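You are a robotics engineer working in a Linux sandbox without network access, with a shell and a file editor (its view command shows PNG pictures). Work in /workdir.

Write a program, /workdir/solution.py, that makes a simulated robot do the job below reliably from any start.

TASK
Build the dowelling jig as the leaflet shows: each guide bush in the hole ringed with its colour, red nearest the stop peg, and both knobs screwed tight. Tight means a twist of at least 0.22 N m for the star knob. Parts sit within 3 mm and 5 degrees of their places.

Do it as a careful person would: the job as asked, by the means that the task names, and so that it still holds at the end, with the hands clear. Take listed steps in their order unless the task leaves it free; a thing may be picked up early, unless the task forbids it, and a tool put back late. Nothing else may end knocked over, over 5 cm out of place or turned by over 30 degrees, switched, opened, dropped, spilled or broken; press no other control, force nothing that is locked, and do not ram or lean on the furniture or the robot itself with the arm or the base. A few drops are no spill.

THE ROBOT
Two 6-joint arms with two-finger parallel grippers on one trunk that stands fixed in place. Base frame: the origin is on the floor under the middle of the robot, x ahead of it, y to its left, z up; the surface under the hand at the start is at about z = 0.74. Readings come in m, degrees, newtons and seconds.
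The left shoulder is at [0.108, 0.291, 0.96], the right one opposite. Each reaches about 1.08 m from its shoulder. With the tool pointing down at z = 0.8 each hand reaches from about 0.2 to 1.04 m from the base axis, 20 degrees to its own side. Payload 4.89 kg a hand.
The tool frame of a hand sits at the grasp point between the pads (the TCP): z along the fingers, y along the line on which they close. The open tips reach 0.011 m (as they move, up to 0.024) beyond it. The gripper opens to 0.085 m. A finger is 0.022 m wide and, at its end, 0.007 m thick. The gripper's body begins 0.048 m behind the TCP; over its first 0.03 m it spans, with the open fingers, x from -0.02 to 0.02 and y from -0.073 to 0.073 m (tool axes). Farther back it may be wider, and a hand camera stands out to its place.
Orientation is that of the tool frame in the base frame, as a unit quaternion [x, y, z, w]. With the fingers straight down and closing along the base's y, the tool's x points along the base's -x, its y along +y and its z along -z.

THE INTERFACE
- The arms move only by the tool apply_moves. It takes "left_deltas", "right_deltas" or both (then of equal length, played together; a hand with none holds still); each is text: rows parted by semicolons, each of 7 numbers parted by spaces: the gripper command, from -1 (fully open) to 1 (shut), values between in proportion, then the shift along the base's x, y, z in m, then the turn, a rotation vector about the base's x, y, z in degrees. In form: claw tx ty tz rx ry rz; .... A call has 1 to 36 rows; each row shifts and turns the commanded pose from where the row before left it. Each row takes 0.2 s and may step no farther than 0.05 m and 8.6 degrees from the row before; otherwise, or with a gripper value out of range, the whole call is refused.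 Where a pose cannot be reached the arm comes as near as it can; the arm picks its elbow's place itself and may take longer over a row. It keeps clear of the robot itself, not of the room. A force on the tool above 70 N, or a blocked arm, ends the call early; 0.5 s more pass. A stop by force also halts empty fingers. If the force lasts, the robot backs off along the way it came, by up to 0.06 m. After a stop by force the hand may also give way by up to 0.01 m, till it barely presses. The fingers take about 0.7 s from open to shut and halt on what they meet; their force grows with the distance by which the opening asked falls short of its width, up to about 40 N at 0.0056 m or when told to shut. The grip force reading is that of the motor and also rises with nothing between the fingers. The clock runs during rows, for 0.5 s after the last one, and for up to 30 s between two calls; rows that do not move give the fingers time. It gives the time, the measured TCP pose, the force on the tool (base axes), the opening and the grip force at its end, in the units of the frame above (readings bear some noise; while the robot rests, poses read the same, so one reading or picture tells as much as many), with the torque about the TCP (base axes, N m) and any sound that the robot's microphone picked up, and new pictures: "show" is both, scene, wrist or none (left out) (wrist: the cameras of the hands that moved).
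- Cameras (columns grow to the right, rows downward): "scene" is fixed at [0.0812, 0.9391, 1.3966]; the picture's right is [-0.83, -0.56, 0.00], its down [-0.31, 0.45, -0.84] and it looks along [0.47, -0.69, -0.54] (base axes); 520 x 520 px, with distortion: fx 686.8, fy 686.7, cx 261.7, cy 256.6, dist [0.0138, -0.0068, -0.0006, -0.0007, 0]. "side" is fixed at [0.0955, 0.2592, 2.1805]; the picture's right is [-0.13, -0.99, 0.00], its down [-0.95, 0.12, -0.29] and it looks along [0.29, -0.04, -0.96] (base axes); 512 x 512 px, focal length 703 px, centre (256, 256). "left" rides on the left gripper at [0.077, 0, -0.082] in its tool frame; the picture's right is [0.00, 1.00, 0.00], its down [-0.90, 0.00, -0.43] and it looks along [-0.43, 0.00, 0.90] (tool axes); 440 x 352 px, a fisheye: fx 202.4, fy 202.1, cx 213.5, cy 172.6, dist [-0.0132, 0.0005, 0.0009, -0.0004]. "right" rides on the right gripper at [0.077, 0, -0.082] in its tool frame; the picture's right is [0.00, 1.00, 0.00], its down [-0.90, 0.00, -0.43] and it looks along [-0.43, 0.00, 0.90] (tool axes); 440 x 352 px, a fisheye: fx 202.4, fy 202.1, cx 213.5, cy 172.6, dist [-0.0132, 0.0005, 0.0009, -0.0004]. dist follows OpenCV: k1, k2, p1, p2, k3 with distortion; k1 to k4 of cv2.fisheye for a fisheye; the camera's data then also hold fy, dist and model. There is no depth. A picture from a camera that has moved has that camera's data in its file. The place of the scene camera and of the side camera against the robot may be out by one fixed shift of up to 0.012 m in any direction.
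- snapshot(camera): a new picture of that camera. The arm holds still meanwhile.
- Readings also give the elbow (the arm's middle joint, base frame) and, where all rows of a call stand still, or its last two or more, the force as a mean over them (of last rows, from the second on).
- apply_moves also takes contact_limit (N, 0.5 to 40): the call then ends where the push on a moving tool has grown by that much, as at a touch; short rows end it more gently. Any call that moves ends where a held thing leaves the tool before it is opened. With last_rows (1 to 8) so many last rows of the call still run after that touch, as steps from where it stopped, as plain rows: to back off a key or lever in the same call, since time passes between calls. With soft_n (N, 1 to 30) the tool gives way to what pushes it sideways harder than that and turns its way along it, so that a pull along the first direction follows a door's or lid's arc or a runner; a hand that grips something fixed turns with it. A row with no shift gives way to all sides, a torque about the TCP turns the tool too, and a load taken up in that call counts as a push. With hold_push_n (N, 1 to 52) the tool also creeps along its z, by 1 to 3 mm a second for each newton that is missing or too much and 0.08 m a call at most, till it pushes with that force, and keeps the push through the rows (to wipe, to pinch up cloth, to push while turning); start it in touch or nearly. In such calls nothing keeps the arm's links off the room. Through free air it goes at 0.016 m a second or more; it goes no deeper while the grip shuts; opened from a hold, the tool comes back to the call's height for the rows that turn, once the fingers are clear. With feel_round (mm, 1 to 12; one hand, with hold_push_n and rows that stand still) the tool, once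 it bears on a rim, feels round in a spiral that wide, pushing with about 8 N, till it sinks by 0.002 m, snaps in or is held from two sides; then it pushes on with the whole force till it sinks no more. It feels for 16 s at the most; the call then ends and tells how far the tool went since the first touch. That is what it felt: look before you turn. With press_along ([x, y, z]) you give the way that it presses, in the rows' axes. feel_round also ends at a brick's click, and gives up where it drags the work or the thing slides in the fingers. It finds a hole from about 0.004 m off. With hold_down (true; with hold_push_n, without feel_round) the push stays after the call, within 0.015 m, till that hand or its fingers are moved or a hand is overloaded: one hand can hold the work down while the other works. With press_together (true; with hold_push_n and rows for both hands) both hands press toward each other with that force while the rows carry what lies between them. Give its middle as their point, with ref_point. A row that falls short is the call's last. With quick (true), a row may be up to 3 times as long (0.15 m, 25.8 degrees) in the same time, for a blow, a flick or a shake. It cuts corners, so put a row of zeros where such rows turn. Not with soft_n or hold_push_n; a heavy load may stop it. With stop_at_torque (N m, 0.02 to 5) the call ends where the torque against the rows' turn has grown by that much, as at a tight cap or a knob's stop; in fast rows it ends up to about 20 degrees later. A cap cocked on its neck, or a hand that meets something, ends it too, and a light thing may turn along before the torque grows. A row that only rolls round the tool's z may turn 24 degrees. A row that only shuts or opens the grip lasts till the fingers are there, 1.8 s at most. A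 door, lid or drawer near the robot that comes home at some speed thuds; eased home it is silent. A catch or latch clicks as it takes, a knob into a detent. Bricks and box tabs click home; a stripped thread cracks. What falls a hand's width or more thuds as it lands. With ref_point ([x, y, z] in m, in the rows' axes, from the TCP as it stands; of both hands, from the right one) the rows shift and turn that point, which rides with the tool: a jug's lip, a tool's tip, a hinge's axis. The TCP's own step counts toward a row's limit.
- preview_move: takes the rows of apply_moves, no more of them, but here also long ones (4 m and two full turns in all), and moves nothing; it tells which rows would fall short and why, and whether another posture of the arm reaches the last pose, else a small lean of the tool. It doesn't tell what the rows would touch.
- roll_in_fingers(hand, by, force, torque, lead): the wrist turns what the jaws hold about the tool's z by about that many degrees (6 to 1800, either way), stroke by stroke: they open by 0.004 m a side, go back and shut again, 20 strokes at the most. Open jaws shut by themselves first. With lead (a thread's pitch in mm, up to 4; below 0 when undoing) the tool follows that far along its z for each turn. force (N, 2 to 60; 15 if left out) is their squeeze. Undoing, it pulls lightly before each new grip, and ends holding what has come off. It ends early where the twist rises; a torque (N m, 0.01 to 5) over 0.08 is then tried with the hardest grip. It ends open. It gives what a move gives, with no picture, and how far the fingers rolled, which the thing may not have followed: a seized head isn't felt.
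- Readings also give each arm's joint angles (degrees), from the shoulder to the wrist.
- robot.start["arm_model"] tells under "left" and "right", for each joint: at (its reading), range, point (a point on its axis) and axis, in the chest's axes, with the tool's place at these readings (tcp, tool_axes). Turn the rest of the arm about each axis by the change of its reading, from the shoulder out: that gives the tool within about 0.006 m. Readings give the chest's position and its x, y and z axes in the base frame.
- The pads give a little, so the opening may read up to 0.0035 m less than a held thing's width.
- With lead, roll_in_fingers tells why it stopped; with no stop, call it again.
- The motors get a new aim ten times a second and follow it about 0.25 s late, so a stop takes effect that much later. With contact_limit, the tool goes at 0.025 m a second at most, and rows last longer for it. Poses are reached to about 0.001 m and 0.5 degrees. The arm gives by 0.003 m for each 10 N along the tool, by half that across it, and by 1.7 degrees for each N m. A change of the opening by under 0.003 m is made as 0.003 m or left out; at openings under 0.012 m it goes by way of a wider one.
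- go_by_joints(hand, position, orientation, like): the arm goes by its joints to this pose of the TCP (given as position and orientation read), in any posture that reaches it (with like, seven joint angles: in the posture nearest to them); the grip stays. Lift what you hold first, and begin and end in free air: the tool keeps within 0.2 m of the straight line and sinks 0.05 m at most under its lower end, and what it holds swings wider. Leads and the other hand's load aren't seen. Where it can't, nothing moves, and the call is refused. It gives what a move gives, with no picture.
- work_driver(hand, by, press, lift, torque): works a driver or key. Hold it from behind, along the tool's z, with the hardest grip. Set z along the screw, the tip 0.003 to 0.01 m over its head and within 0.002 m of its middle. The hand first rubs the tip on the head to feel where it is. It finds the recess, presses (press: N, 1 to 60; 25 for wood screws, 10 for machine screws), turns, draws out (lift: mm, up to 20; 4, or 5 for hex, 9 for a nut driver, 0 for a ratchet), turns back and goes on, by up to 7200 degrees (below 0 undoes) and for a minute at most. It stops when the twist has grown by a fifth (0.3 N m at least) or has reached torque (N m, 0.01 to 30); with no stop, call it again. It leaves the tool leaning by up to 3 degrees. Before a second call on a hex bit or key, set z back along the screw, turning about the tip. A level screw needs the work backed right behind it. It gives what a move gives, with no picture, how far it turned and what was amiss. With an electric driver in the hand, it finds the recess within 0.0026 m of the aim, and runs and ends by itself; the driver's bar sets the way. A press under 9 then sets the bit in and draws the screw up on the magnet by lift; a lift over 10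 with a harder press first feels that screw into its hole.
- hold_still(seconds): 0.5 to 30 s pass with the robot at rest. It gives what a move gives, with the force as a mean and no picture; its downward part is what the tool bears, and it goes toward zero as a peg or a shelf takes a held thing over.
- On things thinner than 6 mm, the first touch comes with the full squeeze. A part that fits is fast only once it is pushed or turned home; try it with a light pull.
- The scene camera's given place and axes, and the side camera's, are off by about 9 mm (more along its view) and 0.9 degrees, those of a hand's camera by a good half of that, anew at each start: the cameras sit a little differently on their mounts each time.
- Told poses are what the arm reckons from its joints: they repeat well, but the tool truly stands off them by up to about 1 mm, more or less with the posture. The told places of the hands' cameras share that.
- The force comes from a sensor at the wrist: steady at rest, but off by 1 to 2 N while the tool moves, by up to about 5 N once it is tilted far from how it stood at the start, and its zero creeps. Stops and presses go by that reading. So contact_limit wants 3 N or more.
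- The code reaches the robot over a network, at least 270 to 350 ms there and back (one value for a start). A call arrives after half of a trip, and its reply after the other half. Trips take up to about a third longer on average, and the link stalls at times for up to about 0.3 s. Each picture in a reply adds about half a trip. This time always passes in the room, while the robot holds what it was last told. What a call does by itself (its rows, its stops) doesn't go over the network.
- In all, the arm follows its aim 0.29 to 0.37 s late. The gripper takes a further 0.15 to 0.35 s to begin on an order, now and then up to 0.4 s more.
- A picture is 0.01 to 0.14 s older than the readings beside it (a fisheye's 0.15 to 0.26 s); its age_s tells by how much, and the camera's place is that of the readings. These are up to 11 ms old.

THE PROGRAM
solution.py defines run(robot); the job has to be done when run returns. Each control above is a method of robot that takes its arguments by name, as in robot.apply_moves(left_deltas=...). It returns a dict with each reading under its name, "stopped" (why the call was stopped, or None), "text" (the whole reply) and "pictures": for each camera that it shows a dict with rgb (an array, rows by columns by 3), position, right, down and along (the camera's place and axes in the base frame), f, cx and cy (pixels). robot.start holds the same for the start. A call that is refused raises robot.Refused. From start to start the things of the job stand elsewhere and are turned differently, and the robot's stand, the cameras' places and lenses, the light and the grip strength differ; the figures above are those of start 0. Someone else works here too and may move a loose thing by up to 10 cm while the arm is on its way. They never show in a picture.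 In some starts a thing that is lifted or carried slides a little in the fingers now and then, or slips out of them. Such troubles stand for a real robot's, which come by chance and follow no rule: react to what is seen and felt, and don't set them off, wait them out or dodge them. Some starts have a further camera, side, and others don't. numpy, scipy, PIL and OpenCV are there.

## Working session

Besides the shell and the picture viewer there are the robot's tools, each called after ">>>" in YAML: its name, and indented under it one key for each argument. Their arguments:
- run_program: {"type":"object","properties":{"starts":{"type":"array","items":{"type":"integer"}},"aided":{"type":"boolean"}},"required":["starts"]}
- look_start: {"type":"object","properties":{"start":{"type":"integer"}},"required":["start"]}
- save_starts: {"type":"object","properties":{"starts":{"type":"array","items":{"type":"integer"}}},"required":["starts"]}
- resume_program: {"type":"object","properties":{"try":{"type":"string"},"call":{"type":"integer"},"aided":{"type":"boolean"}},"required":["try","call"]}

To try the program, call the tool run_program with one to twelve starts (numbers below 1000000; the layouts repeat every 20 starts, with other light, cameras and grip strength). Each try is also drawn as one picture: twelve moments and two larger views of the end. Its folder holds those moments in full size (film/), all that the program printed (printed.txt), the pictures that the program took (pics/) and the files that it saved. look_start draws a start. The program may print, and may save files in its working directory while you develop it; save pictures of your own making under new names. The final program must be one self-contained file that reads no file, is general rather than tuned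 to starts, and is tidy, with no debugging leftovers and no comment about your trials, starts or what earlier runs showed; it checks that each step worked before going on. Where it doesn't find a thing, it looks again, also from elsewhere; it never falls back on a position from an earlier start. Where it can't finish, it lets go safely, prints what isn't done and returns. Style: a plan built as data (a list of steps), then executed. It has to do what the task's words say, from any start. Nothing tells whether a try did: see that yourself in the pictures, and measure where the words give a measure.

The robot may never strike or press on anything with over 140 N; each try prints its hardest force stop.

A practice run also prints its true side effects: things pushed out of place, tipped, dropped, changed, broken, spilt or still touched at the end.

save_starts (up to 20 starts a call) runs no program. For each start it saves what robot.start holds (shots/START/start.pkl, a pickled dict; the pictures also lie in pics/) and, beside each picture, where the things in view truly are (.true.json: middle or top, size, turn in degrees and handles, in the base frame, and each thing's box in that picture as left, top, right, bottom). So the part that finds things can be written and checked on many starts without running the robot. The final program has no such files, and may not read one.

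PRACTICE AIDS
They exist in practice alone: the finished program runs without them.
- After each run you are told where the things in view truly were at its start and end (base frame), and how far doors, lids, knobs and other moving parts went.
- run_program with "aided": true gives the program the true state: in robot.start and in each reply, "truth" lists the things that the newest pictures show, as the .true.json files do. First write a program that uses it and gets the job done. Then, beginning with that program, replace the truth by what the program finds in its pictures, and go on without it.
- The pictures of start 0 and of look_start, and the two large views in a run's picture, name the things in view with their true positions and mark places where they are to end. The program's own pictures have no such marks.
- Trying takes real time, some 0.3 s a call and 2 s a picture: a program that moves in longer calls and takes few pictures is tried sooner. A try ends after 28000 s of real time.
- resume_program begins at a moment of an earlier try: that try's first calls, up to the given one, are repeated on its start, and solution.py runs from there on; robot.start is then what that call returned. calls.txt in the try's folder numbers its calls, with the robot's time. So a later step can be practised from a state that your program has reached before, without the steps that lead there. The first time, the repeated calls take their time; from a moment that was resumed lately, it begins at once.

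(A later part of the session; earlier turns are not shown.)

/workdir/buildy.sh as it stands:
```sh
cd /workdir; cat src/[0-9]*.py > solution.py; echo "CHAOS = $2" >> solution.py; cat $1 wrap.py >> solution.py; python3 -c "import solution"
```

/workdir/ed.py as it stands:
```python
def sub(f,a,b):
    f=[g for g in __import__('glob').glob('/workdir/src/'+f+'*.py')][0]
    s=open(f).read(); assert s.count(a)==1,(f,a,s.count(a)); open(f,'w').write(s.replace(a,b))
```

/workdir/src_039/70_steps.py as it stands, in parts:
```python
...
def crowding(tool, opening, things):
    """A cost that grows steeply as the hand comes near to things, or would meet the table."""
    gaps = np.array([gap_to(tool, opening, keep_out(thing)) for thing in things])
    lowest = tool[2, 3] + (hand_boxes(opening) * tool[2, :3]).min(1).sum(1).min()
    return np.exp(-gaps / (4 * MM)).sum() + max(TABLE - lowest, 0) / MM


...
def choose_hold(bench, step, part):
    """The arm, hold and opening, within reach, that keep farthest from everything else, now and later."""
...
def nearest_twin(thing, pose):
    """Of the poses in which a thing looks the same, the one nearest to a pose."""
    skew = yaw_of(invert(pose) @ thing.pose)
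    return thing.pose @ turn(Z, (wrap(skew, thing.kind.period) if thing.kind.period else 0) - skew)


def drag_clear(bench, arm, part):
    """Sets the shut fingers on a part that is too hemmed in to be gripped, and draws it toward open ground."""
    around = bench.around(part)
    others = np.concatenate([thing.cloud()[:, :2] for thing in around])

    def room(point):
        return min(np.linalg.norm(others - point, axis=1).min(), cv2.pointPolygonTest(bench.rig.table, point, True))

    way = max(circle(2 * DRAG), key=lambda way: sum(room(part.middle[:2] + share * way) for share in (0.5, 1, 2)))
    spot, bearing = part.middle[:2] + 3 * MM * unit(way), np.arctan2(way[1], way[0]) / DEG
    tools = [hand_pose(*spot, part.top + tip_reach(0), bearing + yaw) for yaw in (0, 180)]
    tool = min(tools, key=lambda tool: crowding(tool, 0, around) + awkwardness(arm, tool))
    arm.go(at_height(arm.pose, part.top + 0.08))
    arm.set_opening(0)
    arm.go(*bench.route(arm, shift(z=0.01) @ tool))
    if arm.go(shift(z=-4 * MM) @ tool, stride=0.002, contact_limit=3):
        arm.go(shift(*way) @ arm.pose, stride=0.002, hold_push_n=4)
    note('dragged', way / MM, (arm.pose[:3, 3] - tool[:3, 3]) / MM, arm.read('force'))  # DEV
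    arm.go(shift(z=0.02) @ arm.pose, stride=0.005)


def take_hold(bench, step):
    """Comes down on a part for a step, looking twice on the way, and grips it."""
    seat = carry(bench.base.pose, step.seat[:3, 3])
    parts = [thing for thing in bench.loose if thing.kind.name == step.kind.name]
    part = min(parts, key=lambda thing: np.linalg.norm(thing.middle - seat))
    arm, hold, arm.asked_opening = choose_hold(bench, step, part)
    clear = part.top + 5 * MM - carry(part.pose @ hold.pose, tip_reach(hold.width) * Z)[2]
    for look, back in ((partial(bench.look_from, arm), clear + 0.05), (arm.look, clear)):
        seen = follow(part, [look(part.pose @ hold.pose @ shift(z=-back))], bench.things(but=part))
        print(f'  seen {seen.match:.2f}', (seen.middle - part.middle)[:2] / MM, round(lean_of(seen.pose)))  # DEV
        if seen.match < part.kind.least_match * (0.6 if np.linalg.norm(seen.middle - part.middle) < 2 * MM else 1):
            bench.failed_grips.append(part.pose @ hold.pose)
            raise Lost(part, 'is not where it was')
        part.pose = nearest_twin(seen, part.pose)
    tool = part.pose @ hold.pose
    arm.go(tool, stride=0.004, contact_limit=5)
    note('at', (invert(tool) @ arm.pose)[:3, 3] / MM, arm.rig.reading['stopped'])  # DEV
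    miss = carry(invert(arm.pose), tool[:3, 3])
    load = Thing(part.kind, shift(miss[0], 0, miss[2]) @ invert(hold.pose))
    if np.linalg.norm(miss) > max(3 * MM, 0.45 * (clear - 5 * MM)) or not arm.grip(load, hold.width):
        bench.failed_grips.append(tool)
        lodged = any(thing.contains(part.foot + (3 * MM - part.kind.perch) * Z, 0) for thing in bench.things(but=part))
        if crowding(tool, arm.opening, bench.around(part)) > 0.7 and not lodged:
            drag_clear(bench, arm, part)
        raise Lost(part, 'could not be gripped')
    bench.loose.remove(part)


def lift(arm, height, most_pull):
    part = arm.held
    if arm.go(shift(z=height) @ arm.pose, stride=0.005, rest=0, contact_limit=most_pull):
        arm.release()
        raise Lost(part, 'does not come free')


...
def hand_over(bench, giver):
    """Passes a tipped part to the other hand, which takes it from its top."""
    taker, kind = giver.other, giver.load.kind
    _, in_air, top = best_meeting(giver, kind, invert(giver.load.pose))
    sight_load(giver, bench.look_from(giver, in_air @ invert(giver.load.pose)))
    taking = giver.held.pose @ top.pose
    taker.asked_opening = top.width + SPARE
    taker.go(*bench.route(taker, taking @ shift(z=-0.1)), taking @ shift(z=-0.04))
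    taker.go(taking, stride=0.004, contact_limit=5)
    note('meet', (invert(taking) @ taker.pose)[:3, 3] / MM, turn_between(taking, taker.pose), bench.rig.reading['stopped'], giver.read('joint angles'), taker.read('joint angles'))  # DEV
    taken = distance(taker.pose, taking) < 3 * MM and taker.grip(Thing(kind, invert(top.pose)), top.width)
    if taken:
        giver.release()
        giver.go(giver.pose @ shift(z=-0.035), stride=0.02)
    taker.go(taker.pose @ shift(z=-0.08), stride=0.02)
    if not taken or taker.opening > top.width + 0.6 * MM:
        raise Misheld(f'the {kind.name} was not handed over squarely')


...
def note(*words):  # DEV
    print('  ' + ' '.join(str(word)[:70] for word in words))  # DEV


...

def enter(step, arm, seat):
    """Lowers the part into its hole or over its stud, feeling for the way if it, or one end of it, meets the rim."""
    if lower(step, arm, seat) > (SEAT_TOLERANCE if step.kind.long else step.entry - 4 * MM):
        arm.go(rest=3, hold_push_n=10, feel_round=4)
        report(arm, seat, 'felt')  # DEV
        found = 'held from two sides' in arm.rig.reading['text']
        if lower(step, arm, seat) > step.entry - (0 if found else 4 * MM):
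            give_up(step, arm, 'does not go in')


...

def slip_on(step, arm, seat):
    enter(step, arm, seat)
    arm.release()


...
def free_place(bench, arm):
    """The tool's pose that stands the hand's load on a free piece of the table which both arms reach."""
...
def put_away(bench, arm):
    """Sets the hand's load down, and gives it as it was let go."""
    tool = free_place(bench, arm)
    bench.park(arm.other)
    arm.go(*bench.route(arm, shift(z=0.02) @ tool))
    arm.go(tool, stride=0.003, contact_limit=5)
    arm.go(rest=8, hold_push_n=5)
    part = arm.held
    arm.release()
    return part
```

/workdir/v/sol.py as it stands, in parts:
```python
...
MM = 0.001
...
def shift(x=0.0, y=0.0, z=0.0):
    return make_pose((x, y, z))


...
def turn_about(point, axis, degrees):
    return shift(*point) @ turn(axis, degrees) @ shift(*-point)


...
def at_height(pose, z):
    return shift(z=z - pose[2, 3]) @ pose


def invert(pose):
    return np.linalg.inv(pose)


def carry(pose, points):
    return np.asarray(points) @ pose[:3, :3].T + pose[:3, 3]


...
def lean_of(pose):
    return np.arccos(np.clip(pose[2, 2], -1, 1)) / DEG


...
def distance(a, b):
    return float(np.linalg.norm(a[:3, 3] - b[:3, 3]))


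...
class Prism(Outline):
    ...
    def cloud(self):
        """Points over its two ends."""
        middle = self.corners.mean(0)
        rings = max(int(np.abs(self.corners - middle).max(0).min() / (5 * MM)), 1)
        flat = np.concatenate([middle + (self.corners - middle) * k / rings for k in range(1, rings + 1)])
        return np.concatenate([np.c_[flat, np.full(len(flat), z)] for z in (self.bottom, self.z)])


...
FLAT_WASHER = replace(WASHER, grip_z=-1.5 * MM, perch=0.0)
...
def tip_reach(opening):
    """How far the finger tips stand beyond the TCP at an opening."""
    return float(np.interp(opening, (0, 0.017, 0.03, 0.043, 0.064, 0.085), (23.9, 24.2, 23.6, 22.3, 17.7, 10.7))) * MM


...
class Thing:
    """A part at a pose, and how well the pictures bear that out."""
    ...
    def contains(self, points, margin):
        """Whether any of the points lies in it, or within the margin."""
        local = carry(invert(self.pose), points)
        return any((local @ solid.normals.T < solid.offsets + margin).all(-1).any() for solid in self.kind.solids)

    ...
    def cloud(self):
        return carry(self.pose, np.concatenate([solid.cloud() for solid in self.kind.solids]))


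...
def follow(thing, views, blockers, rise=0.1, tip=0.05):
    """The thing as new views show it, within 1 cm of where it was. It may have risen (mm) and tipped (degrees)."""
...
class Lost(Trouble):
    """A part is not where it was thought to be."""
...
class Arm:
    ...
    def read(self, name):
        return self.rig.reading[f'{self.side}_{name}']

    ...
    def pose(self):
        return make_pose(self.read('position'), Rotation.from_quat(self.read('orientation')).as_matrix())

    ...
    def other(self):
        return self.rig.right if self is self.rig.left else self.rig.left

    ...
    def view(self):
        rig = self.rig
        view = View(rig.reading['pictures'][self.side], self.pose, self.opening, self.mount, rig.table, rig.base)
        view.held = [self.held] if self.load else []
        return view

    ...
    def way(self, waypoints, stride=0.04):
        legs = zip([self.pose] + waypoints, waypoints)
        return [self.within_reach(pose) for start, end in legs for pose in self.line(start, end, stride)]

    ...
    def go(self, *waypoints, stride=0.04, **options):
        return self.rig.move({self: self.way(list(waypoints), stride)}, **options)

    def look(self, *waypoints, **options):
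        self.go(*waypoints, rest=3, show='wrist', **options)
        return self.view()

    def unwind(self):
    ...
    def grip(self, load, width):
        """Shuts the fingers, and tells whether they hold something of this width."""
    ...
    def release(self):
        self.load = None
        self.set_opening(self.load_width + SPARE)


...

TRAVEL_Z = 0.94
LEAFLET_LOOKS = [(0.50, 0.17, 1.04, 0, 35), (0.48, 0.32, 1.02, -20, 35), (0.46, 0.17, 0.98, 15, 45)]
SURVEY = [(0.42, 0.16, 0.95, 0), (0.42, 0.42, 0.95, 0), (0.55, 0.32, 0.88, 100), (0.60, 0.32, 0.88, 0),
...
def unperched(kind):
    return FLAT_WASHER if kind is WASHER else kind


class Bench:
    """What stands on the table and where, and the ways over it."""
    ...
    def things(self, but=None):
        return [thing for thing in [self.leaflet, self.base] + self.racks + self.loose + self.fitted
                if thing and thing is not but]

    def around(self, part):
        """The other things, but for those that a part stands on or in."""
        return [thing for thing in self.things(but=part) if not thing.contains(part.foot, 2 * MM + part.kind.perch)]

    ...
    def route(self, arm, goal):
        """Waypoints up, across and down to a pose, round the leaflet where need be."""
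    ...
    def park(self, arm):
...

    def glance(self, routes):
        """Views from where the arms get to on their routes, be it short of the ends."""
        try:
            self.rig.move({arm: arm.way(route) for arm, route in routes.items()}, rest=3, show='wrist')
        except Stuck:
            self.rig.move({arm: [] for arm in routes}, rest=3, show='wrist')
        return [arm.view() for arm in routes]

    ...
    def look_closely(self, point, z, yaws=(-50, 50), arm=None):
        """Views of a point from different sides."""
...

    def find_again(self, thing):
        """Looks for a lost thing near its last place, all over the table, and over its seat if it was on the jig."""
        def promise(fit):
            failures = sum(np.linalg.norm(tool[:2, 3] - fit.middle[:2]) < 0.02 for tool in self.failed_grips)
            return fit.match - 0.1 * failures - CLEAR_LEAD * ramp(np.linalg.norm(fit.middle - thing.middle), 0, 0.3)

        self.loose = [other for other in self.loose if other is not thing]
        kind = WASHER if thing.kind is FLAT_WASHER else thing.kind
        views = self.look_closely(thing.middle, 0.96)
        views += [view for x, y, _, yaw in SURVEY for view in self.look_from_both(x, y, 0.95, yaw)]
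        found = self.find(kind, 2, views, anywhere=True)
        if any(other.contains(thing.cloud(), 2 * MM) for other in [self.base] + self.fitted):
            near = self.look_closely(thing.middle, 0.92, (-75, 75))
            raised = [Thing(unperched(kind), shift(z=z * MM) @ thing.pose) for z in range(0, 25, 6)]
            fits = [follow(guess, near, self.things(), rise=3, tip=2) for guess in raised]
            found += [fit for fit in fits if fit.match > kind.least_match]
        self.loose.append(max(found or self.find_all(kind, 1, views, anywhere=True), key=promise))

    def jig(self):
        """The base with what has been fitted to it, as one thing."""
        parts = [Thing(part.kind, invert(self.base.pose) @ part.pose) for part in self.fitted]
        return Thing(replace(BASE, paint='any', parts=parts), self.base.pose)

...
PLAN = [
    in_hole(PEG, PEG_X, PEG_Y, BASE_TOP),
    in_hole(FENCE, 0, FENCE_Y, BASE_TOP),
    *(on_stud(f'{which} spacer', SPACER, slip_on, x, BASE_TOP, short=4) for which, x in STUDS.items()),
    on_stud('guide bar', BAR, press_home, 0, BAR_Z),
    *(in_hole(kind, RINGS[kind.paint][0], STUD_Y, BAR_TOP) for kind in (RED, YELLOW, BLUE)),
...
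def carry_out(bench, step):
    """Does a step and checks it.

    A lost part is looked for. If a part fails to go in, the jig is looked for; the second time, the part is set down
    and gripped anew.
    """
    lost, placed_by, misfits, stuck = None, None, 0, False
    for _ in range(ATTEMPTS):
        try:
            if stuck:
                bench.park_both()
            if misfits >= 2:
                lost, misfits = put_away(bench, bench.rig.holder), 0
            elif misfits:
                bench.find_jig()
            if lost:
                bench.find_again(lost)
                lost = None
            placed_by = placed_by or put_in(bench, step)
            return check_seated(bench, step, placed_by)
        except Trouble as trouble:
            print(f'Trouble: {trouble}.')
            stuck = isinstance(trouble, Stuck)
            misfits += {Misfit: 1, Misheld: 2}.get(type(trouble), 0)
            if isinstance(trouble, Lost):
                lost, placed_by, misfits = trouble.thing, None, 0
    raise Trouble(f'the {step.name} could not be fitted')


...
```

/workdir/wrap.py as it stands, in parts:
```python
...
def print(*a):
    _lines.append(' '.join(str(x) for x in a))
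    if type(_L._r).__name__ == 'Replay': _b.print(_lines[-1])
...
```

```bash
cd /workdir; cat > e4.py <<'EOF'
from ed import sub
sub('60', "TRAVEL_Z = 0.94\n", "TRAVEL_Z, CLEAR_Z = 0.94, 0.88\n")
sub('60', '''    def glance(self, routes):
''', '''    def come_down(self, arm, pose, **options):
        """Goes to a pose, by feel from where the fingers could meet something. Tells whether they did."""
        self.park(arm.other)
        arm.go(*self.route(arm, at_height(pose, max(pose[2, 3], CLEAR_Z))))
        return arm.feel_to(pose, **options)

    def glance(self, routes):
''')
sub('50', '''    def look(self, *waypoints, **options):
        self.go(*waypoints, rest=3, show='wrist', **options)
        return self.view()
''', '''    def feel_to(self, pose, **options):
        """Goes slowly to a pose, and tells whether a touch stopped it."""
        return self.go(pose, stride=0.004, contact_limit=5, **options)

    def look(self, *waypoints):
        self.go(*waypoints, rest=3, show='wrist')
        return self.view()
''')
sub('60', '''    def find_again(self, thing):
        """Looks for a lost thing near its last place, all over the table, and over its seat if it was on the jig."""
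''', '''    def find_again(self, thing, seat):
        """Looks for a lost thing near its last place, all over the table, and on the jig if it was on or over it."""
''')
sub('60', '''        if any(other.contains(thing.cloud(), 2 * MM) for other in [self.base] + self.fitted):
            near = self.look_closely(thing.middle, 0.92, (-75, 75))
            raised = [Thing(unperched(kind), shift(z=z * MM) @ thing.pose) for z in range(0, 25, 6)]
''', '''        on_jig = any(other.contains(thing.cloud(), 2 * MM) for other in [self.base] + self.fitted)
        above_seat = np.linalg.norm(thing.pose[:2, 3] - seat[:2, 3]) < 0.015
        if on_jig or above_seat:
            near = self.look_closely(thing.middle, 0.92, (-75, 75))
            poses = [pose for pose, likely in ((thing.pose, on_jig), (seat, above_seat)) if likely]
            raised = [Thing(unperched(kind), shift(z=z * MM) @ pose) for pose in poses for z in range(0, 25, 6)]
''')
sub('80', "bench.find_again(lost)", "bench.find_again(lost, bench.base.pose @ step.seat)")
sub('70', '''    arm.go(*bench.route(arm, shift(z=0.01) @ tool))
    if arm.go(shift(z=-4 * MM) @ tool, stride=0.002, contact_limit=3):
''', '''    blocked = bench.come_down(arm, shift(z=0.01) @ tool)
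    if not blocked and arm.go(shift(z=-4 * MM) @ tool, stride=0.002, contact_limit=3):
''')
a=open('src/70_steps.py').read()
i=a.index("def take_hold("); j=a.index("def lift(")
open('src/70_steps.py','w').write(a[:i]+'''def reach_for(bench, arm, part, hold):
    """Brings the open hand down round a part, looking twice on the way. Tells whether it got deep enough to grip."""
    clear = part.top + 5 * MM - carry(part.pose @ hold.pose, tip_reach(hold.width) * Z)[2]
    for move, back in ((partial(bench.come_down, arm), clear + 0.05), (arm.feel_to, clear)):
        if move(part.pose @ hold.pose @ shift(z=-back), rest=3, show='wrist'):
            note('blocked', back, (invert(part.pose @ hold.pose) @ arm.pose)[:3, 3] / MM, arm.read('force'))  # DEV
            return False
        seen = follow(part, [arm.view()], bench.things(but=part))
        print(f'  seen {seen.match:.2f}', (seen.middle - part.middle)[:2] / MM, round(lean_of(seen.pose)))  # DEV
        if seen.match < part.kind.least_match * (0.6 if np.linalg.norm(seen.middle - part.middle) < 2 * MM else 1):
            bench.failed_grips.append(part.pose @ hold.pose)
            raise Lost(part, 'is not where it was')
        part.pose = nearest_twin(seen, part.pose)
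    arm.feel_to(part.pose @ hold.pose)
    note('at', (invert(part.pose @ hold.pose) @ arm.pose)[:3, 3] / MM, arm.rig.reading['stopped'])  # DEV
    return distance(arm.pose, part.pose @ hold.pose) < max(3 * MM, 0.45 * (clear - 5 * MM))


def take_hold(bench, step):
    """Grips the nearest part that will do for a step."""
    seat = carry(bench.base.pose, step.seat[:3, 3])
    parts = [thing for thing in bench.loose if thing.kind.name == step.kind.name]
    part = min(parts, key=lambda thing: np.linalg.norm(thing.middle - seat))
    arm, hold, arm.asked_opening = choose_hold(bench, step, part)
    reached = reach_for(bench, arm, part, hold)
    tool = part.pose @ hold.pose
    miss = carry(invert(arm.pose), tool[:3, 3])
    if not reached or not arm.grip(Thing(part.kind, shift(miss[0], 0, miss[2]) @ invert(hold.pose)), hold.width):
        bench.failed_grips.append(tool)
        lodged = any(thing.contains(part.foot + (3 * MM - part.kind.perch) * Z, 0) for thing in bench.things(but=part))
        if crowding(tool, arm.opening, bench.around(part)) > 0.7 and not lodged:
            drag_clear(bench, arm, part)
        raise Lost(part, 'could not be gripped')
    bench.loose.remove(part)


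'''+a[j:])
sub('70', "    taker.go(taking, stride=0.004, contact_limit=5)\n", "    taker.feel_to(taking)\n")
sub('70', '''    tool = free_place(bench, arm)
    bench.park(arm.other)
    arm.go(*bench.route(arm, shift(z=0.02) @ tool))
    arm.go(tool, stride=0.003, contact_limit=5)
''', '''    bench.come_down(arm, free_place(bench, arm))
''')
sub('70', "def enter(step, arm, seat):", "def enter(step, arm, seat, push=10):")
sub('70', "hold_push_n=10, feel_round=4", "hold_push_n=push, feel_round=4")
sub('70', '''def slip_on(step, arm, seat):
    enter(step, arm, seat)
''', '''def slip_on(step, arm, seat):
    """Lets a loose part slide down its stud. A hard push on the stud's end would tip it out of the fingers."""
    enter(step, arm, seat, push=4)
''')
EOF
python3 e4.py; grep -n "\.look(" src/*.py; grep -n "at_height(arm.pose, part.top" src/70*.py
cat > chaos15.py <<'EOF'


# ---- dev: parts let fall right over their seats, a phantom under the bar, a skewed line-up
_done = []
def _truth(name):
    for _, _, r in _L.log[::-1]:
        c = [(np.array(t['centre']) / MM, t['tilt'], t['yaw']) for t in r.get('truth', []) if name.split()[-1] in t['name'] and name.split()[0] in t['name']] if r['pictures'] else []
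        if c: return c
_find_again = Bench.find_again
def _fa(self, thing, seat):
    try: _find_again(self, thing, seat)
    except Trouble:
        print('NOT FOUND', _truth(thing.kind.name)); raise
    part = self.loose[-1]
    print('FOUND', part.kind.name, round(part.match, 2), part.middle / MM, round(lean_of(part.pose)), 'true', _truth(part.kind.name))
Bench.find_again = _fa
ATTEMPTS = 6; PLAN = PLAN[:11]
_enter = enter
def enter(step, arm, seat, push=10):
    n = PLAN.index(step); k = int(arm.rig.robot.start['left_position'][0] * 1e4)
    if step not in _done and n in (2, 8, (0, 5, 10, 6)[k % 4]):
        _done.append(step)
        arm.go(shift(z=-6 * MM) @ arm.pose, stride=0.003, contact_limit=4)
        part = arm.held; arm.release()
        raise Lost(part, 'was let fall over its seat')
    if step not in _done and n in (3, 9):
        _done.append(step)
        arm.go(turn_about(arm.pose[:3, 3], Z, k + n * 70) @ shift(x=1.6 * MM) @ turn_about(arm.pose[:3, 3], Z, -k - n * 70) @ arm.pose, rest=2)
    return _enter(step, arm, seat, push)
_take_hold = take_hold
def take_hold(bench, step):
    if PLAN.index(step) == 9 and 'phantom' not in _done:
        _done.append('phantom')
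        part = [t for t in bench.loose if t.kind.name == 'washer'][0]
        part.kind, part.pose = FLAT_WASHER, bench.base.pose @ shift(0.124, 0.01, 0.024)
    return _take_hold(bench, step)
EOF
bash buildy.sh chaos15.py 0
```

```text
src/60_bench.py:89:        return arm.look(*self.route(arm, pose))
199:    arm.go(at_height(arm.pose, part.top + 0.08))
```

>>> run_program:
  starts: [300,304,310,316]
  aided: true

```text
start 300: the program ran to its end; ended at 2245 s after 488 calls; force stops 0; side effects: none; picture: runs/043_start300/film.png
truly, at the start (base frame, m): black jig base middle [0.581, 0.124, 0.787], turned 71.0 degrees; stop peg middle [0.474, 0.481, 0.758], turned -26.0 degrees; cherry fence middle [0.4, 0.228, 0.751], turned 100.0 degrees; red guide bush middle [0.748, 0.067, 0.753], turned -166.0 degrees; yellow guide bush middle [0.5, 0.379, 0.753], turned 116.0 degrees; blue guide bush middle [0.559, 0.43, 0.753], turned -159.0 degrees; maple guide bar middle [0.656, 0.492, 0.749], turned 74.0 degrees; walnut spacer middle [0.585, -0.206, 0.757], turned 157.0 degrees; wide washer middle [0.47, -0.123, 0.763], turned -90.0 degrees; walnut spacer middle [0.364, -0.015, 0.757], turned 139.0 degrees; wide washer middle [0.47, -0.187, 0.763], turned -90.0 degrees; star knob middle [0.708, -0.199, 0.751], turned -127.0 degrees; star knob middle [0.679, -0.078, 0.751], turned 61.0 degrees; dowelling jig leaflet middle [0.885, 0.161, 0.873], turned -86.0 degrees
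truly, at the end (base frame, m): black jig base middle [0.588, 0.132, 0.787], turned 67.0 degrees; stop peg middle [0.545, 0.072, 0.768], turned -151.0 degrees; cherry fence middle [0.542, 0.151, 0.771], turned -113.0 degrees; red guide bush middle [0.552, 0.098, 0.814], turned 172.0 degrees; yellow guide bush middle [0.569, 0.139, 0.814], turned -117.0 degrees; blue guide bush middle [0.587, 0.18, 0.814], turned -121.0 degrees; maple guide bar middle [0.57, 0.139, 0.807], turned 67.0 degrees; walnut spacer middle [0.61, 0.237, 0.781], turned 170.0 degrees; wide washer middle [0.529, 0.043, 0.817], turned -113.0 degrees; walnut spacer middle [0.529, 0.043, 0.781], turned 165.0 degrees; wide washer middle [0.61, 0.236, 0.817], turned -22.0 degrees; star knob middle [0.529, 0.043, 0.837], turned -50.0 degrees; star knob middle [0.45, -0.029, 0.751], turned -90.0 degrees
Trouble: the spacer was let fall over its seat. | Trouble: the washer was let fall over its seat. | Trouble: the washer is not where it was. | Trouble: the washer does not sit in its place. | Trouble: the washer could not be gripped. | Trouble: the star knob was let fall over its seat. | Trouble: the first knob does not go in. | Trouble: the first knob does not go in. | Trouble: the first knob does not go in. | Trouble: the first knob does not go in. | Trouble: the first knob does not go in. | Stopped, as the first knob could not be fitted. | Not done: first knob

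start 304: the program ran to its end; ended at 1496 s after 316 calls; force stops 0; side effects: none; picture: runs/043_start304/film.png
truly, at the start (base frame, m): black jig base middle [0.524, -0.116, 0.787], turned -157.0 degrees; stop peg middle [0.398, 0.174, 0.758], turned 131.0 degrees; cherry fence middle [0.673, 0.325, 0.759], turned 85.0 degrees; red guide bush middle [0.364, 0.127, 0.753], turned -65.0 degrees; yellow guide bush middle [0.617, 0.066, 0.753], turned -162.0 degrees; blue guide bush middle [0.74, 0.036, 0.753], turned 133.0 degrees; maple guide bar middle [0.518, 0.37, 0.749], turned 80.0 degrees; walnut spacer middle [0.52, -0.352, 0.757], turned -152.0 degrees; wide washer middle [0.47, -0.273, 0.763], turned -90.0 degrees; walnut spacer middle [0.787, -0.308, 0.757], turned 121.0 degrees; wide washer middle [0.47, -0.337, 0.763], turned -90.0 degrees; star knob middle [0.703, -0.358, 0.751], turned -174.0 degrees; star knob middle [0.627, -0.427, 0.751], turned -42.0 degrees; dowelling jig leaflet middle [0.893, -0.037, 0.873], turned -88.0 degrees
truly, at the end (base frame, m): black jig base middle [0.524, -0.108, 0.787], turned -160.0 degrees; stop peg middle [0.597, -0.099, 0.768], turned 116.0 degrees; cherry fence middle [0.541, -0.155, 0.771], turned 20.0 degrees; red guide bush middle [0.574, -0.111, 0.814], turned -60.0 degrees; yellow guide bush middle [0.531, -0.127, 0.814], turned -172.0 degrees; blue guide bush middle [0.489, -0.142, 0.814], turned 142.0 degrees; maple guide bar middle [0.531, -0.127, 0.807], turned -160.0 degrees; walnut spacer middle [0.432, -0.163, 0.781], turned -88.0 degrees; wide washer middle [0.629, -0.091, 0.817], turned 177.0 degrees; walnut spacer middle [0.63, -0.091, 0.781], turned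 -7.0 degrees; wide washer middle [0.432, -0.163, 0.817], turned -69.0 degrees; star knob middle [0.63, -0.091, 0.83], turned 163.0 degrees; star knob middle [0.627, -0.427, 0.751], turned -42.0 degrees
Trouble: the spacer was let fall over its seat. | Trouble: the spacer slipped out of the fingers. | Trouble: the red bush was let fall over its seat. | Trouble: the washer was let fall over its seat. | Trouble: the washer is not where it was. | The jig is built.

start 310: the program ran to its end; ended at 1939 s after 405 calls; force stops 0; side effects: none; picture: runs/043_start310/film.png
truly, at the start (base frame, m): black jig base middle [0.595, -0.04, 0.787], turned -90.0 degrees; stop peg middle [0.835, 0.16, 0.758], turned 95.0 degrees; cherry fence middle [0.431, 0.086, 0.764], turned -71.0 degrees; red guide bush middle [0.393, -0.133, 0.753], turned -17.0 degrees; yellow guide bush middle [0.407, 0.359, 0.753], turned 17.0 degrees; blue guide bush middle [0.722, -0.04, 0.753], turned 92.0 degrees; maple guide bar middle [0.7, 0.326, 0.749], turned -39.0 degrees; walnut spacer middle [0.55, -0.224, 0.757], turned -170.0 degrees; wide washer middle [0.47, -0.273, 0.763], turned -90.0 degrees; walnut spacer middle [0.462, -0.146, 0.757], turned 172.0 degrees; wide washer middle [0.47, -0.337, 0.763], turned -90.0 degrees; star knob middle [0.71, -0.361, 0.751], turned -151.0 degrees; star knob middle [0.595, -0.338, 0.751], turned -108.0 degrees; dowelling jig leaflet middle [0.865, -0.142, 0.873], turned -93.0 degrees
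truly, at the end (base frame, m): black jig base middle [0.593, -0.035, 0.787], turned -91.0 degrees; stop peg middle [0.611, 0.037, 0.768], turned -66.0 degrees; cherry fence middle [0.643, -0.036, 0.771], turned -91.0 degrees; red guide bush middle [0.615, 0.009, 0.814], turned -12.0 degrees; yellow guide bush middle [0.614, -0.035, 0.814], turned -75.0 degrees; blue guide bush middle [0.613, -0.081, 0.814], turned 166.0 degrees; maple guide bar middle [0.614, -0.036, 0.807], turned -91.0 degrees; walnut spacer middle [0.611, -0.14, 0.781], turned -167.0 degrees; wide washer middle [0.617, 0.07, 0.817], turned -30.0 degrees; walnut spacer middle [0.616, 0.069, 0.781], turned 165.0 degrees; wide washer middle [0.61, -0.14, 0.817], turned -16.0 degrees; star knob middle [0.616, 0.07, 0.83], turned -123.0 degrees; star knob middle [0.595, -0.338, 0.751], turned -108.0 degrees
Trouble: the stop peg is not where it was. | Trouble: the stop peg is not where it was. | Trouble: the stop peg has to be moved to open ground first. | Trouble: the spacer was let fall over its seat. | Trouble: the red bush was let fall over its seat. | Trouble: the washer was let fall over its seat. | Trouble: the washer is not where it was. | The jig is built.

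start 316: the program ran to its end; ended at 1121 s after 188 calls; force stops 0; side effects: none; picture: runs/043_start316/film.png
truly, at the start (base frame, m): black jig base middle [0.69, 0.029, 0.787], turned 97.0 degrees; stop peg middle [0.474, 0.126, 0.758], turned -95.0 degrees; cherry fence middle [0.535, 0.18, 0.765], turned -90.0 degrees; red guide bush middle [0.826, 0.053, 0.753], turned 119.0 degrees; yellow guide bush middle [0.62, 0.385, 0.753], turned 145.0 degrees; blue guide bush middle [0.586, 0.278, 0.753], turned -12.0 degrees; maple guide bar middle [0.801, 0.342, 0.749], turned 148.0 degrees; walnut spacer middle [0.497, -0.164, 0.757], turned 54.0 degrees; wide washer middle [0.57, -0.223, 0.763], turned -90.0 degrees; walnut spacer middle [0.838, -0.088, 0.757], turned 117.0 degrees; wide washer middle [0.57, -0.287, 0.763], turned -90.0 degrees; star knob middle [0.636, -0.276, 0.751], turned -119.0 degrees; star knob middle [0.544, -0.067, 0.751], turned 115.0 degrees
truly, at the end (base frame, m): black jig base middle [0.69, 0.029, 0.787], turned 97.0 degrees; stop peg middle [0.683, -0.045, 0.768], turned 148.0 degrees; cherry fence middle [0.535, 0.18, 0.765], turned -90.0 degrees; red guide bush middle [0.826, 0.053, 0.753], turned 119.0 degrees; yellow guide bush middle [0.62, 0.385, 0.753], turned 145.0 degrees; blue guide bush middle [0.586, 0.278, 0.753], turned -12.0 degrees; maple guide bar middle [0.801, 0.342, 0.749], turned 148.0 degrees; walnut spacer middle [0.497, -0.164, 0.757], turned 54.0 degrees; wide washer middle [0.57, -0.223, 0.763], turned -90.0 degrees; walnut spacer middle [0.838, -0.088, 0.757], turned 117.0 degrees; wide washer middle [0.57, -0.287, 0.763], turned -90.0 degrees; star knob middle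 [0.636, -0.276, 0.751], turned -119.0 degrees; star knob middle [0.544, -0.067, 0.751], turned 115.0 degrees
Trouble: the stop peg is not where it was. | Trouble: the stop peg was let fall over its seat. | Trouble: the stop peg could not be gripped. | Trouble: the stop peg could not be gripped. | Trouble: the stop peg could not be gripped. | Trouble: the stop peg could not be gripped. | Stopped, as the stop peg could not be fitted. | Not done: stop peg, fence, first spacer, second spacer, guide bar, red bush, yellow bush, blue bush, first washer, second washer, first knob
```

```bash
cd /workdir; ls runs | tail -8; grep -n "blocked" runs/043_start*/out.txt | head -40; echo; tail -60 runs/043_start316/out.txt | cut -c1-220
```

```text
039_start319
040_start300
041_start300
042_start300
043_start300
043_start304
043_start310
043_start316
runs/043_start300/out.txt:194:  blocked 0.05950000000000007 [ -0.13   0.23 -72.41] [0.6, -0.6, 0.2]

stop peg [(0.85, array([474.49, 126.2 , 765.  ]), 0)]
STOP PEG 15 89.4
  hold cost 0.02 left 24 [ 0.    0.   43.06] 30
  seen 0.98 [-0.52  0.09] 0
  seen 0.00 [10.08 10.17] 0
Trouble: the stop peg is not where it was.
stop peg [(0.83, array([481.01,  37.08, 750.  ]), 90), (0.56, array([796.22, 343.7 , 768.  ]), 90), (0.53, array([534.34,  97.66, 793.76]), 180), (0.51, array([764.79, 367.54, 768.5 ]), 180)]
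  again [(0.82, array([481.11,  37.27, 750.  ]), 90), (0.71, array([799.89, 343.27, 768.5 ]), 180), (0.48, array([789.69, 363.37, 768.5 ]), 180)]
FOUND stop peg 0.82 [481.11  37.27 750.  ] 90 true [(array([481.,  30., 750.]), 90, -176.0)]
  hold cost 0.13 left 131 [ 0.   17.61  1.  ] 22
  seen 0.96 [ 0.21 -0.23] 90
  seen 0.95 [-0.19  0.45] 90
  at [-1.02 -0.89  0.31] None
  grip 0.0117 21.8
  load 0.57 [-0.07 -0.03 -0.63] [0.   0.04 0.03] 0.0117
  meet [0.24 0.2  0.38] [ 0.11 -0.28  0.14] None [9.5, 14.0, 0.0, 127.0, 150.4, 45.6, -76.1] [14.9, 15.4, 0.0, 122.7, 151.9, 46.8, 19.9]
  grip 0.0196 21.9
  load 0.83 [-0.05 -0.15  0.65] [ 0.03 -0.02  0.  ] 0.0196
  jig 0.77 [ 0.09 -0.96] 0.15 [0.81]
  load 0.83 [-0.03 -0.22  0.03] [ 0.02 -0.01  0.  ] 0.0196
  jig 0.81 [-0.02  0.28] 0.01 [0.86]
Trouble: the stop peg was let fall over its seat.
stop peg [(0.75, array([683.04, -45.68, 774.48]), 180), (0.6, array([795.  , 341.92, 768.  ]), 90), (0.52, array([764.48, 367.63, 768.5 ]), 180), (0.51, array([535.39,  98.49, 793.76]), 180)]
  again [(0.85, array([683.31, -45.62, 774.48]), 180), (0.71, array([799.77, 343.17, 768.5 ]), 180), (0.6, array([533.74, 102.38, 808.26]), 0)]
FOUND stop peg 0.85 [683.31 -45.62 774.48] 180 true [(array([683., -45., 768.]), 0, 148.0)]
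  hold cost 0.02 right 7 [  0.    -0.   -12.11] 22
  seen 0.88 [-0.17  0.07] 180
  seen 0.64 [0.21 0.38] 180
  at [-0.95  0.57  0.1 ] None
  grip 0.0 18.3
Trouble: the stop peg could not be gripped.
stop peg [(0.73, array([683.13, -45.12, 774.48]), 180), (0.61, array([795.02, 342.03, 768.  ]), 90), (0.53, array([538.86, 175.39, 793.76]), 180), (0.51, array([764.68, 367.78, 768.5 ]), 180)]
  again [(0.85, array([683.09, -45.39, 774.48]), 180), (0.72, array([799.68, 342.89, 768.5 ]), 180), (0.53, array([537.21, 161.36, 793.76]), 180)]
FOUND stop peg 0.85 [683.09 -45.39 774.48] 180 true [(array([683., -45., 768.]), 0, 148.0)]
  hold cost 0.02 left 0 [  0.    -0.   -12.11] 22
  seen 0.76 [0.37 1.2 ] 180
  seen 0.62 [0.15 0.15] 180
  at [ 0.4   0.27 -0.7 ] None
  grip 0.0 17.4
Trouble: the stop peg could not be gripped.
stop peg [(0.74, array([683.39, -45.54, 774.48]), 180), (0.61, array([795.31, 342.26, 768.  ]), 90), (0.54, array([910.6 , 596.84, 750.  ]), 90), (0.5, array([538.21, 153.76, 793.26]), 90)]
  again [(0.84, array([683.05, -45.59, 774.48]), 180), (0.61, array([800. , 343.6, 768.5]), 180), (0.53, array([533.37, 153.86, 808.26]), 0)]
FOUND stop peg 0.84 [683.05 -45.59 774.48] 180 true [(array([683., -45., 768.]), 0, 148.0)]
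  hold cost 0.03 left -60 [  0.    -0.   -12.11] 22
  seen 0.79 [0.26 1.36] 180
  seen 0.63 [-0.01 -0.2 ] 180
  at [ 0.63 -0.4   0.5 ] None
  grip 0.0 17.6
Trouble: the stop peg could not be gripped.
stop peg [(0.68, array([683.14, -45.91, 774.48]), 180), (0.6, array([794.85, 341.31, 768.  ]), 90), (0.54, array([538.97, 163.44, 793.76]), 180), (0.51, array([774.67, 341.89, 768.5 ]), 180)]
  again [(0.85, array([683.04, -45.9 , 774.48]), 180), (0.67, array([801.3, 339.4, 768.5]), 180), (0.63, array([762.66, 370.59, 768.5 ]), 180)]
FOUND stop peg 0.85 [683.04 -45.9  774.48] 180 true [(array([683., -45., 768.]), 0, 148.0)]
  hold cost 0.03 right 66 [  0.    -0.   -12.11] 22
  seen 0.82 [-0.03 -0.65] 180
  seen 0.58 [ 0.11 -3.07] 180
  at [ 0.39  0.52 -0.61] None
  grip 0.0 17.7
Trouble: the stop peg could not be gripped.
Stopped, as the stop peg could not be fitted.
Not done: stop peg, fence, first spacer, second spacer, guide bar, red bush, yellow bush, blue bush, first washer, second washer, first knob
```

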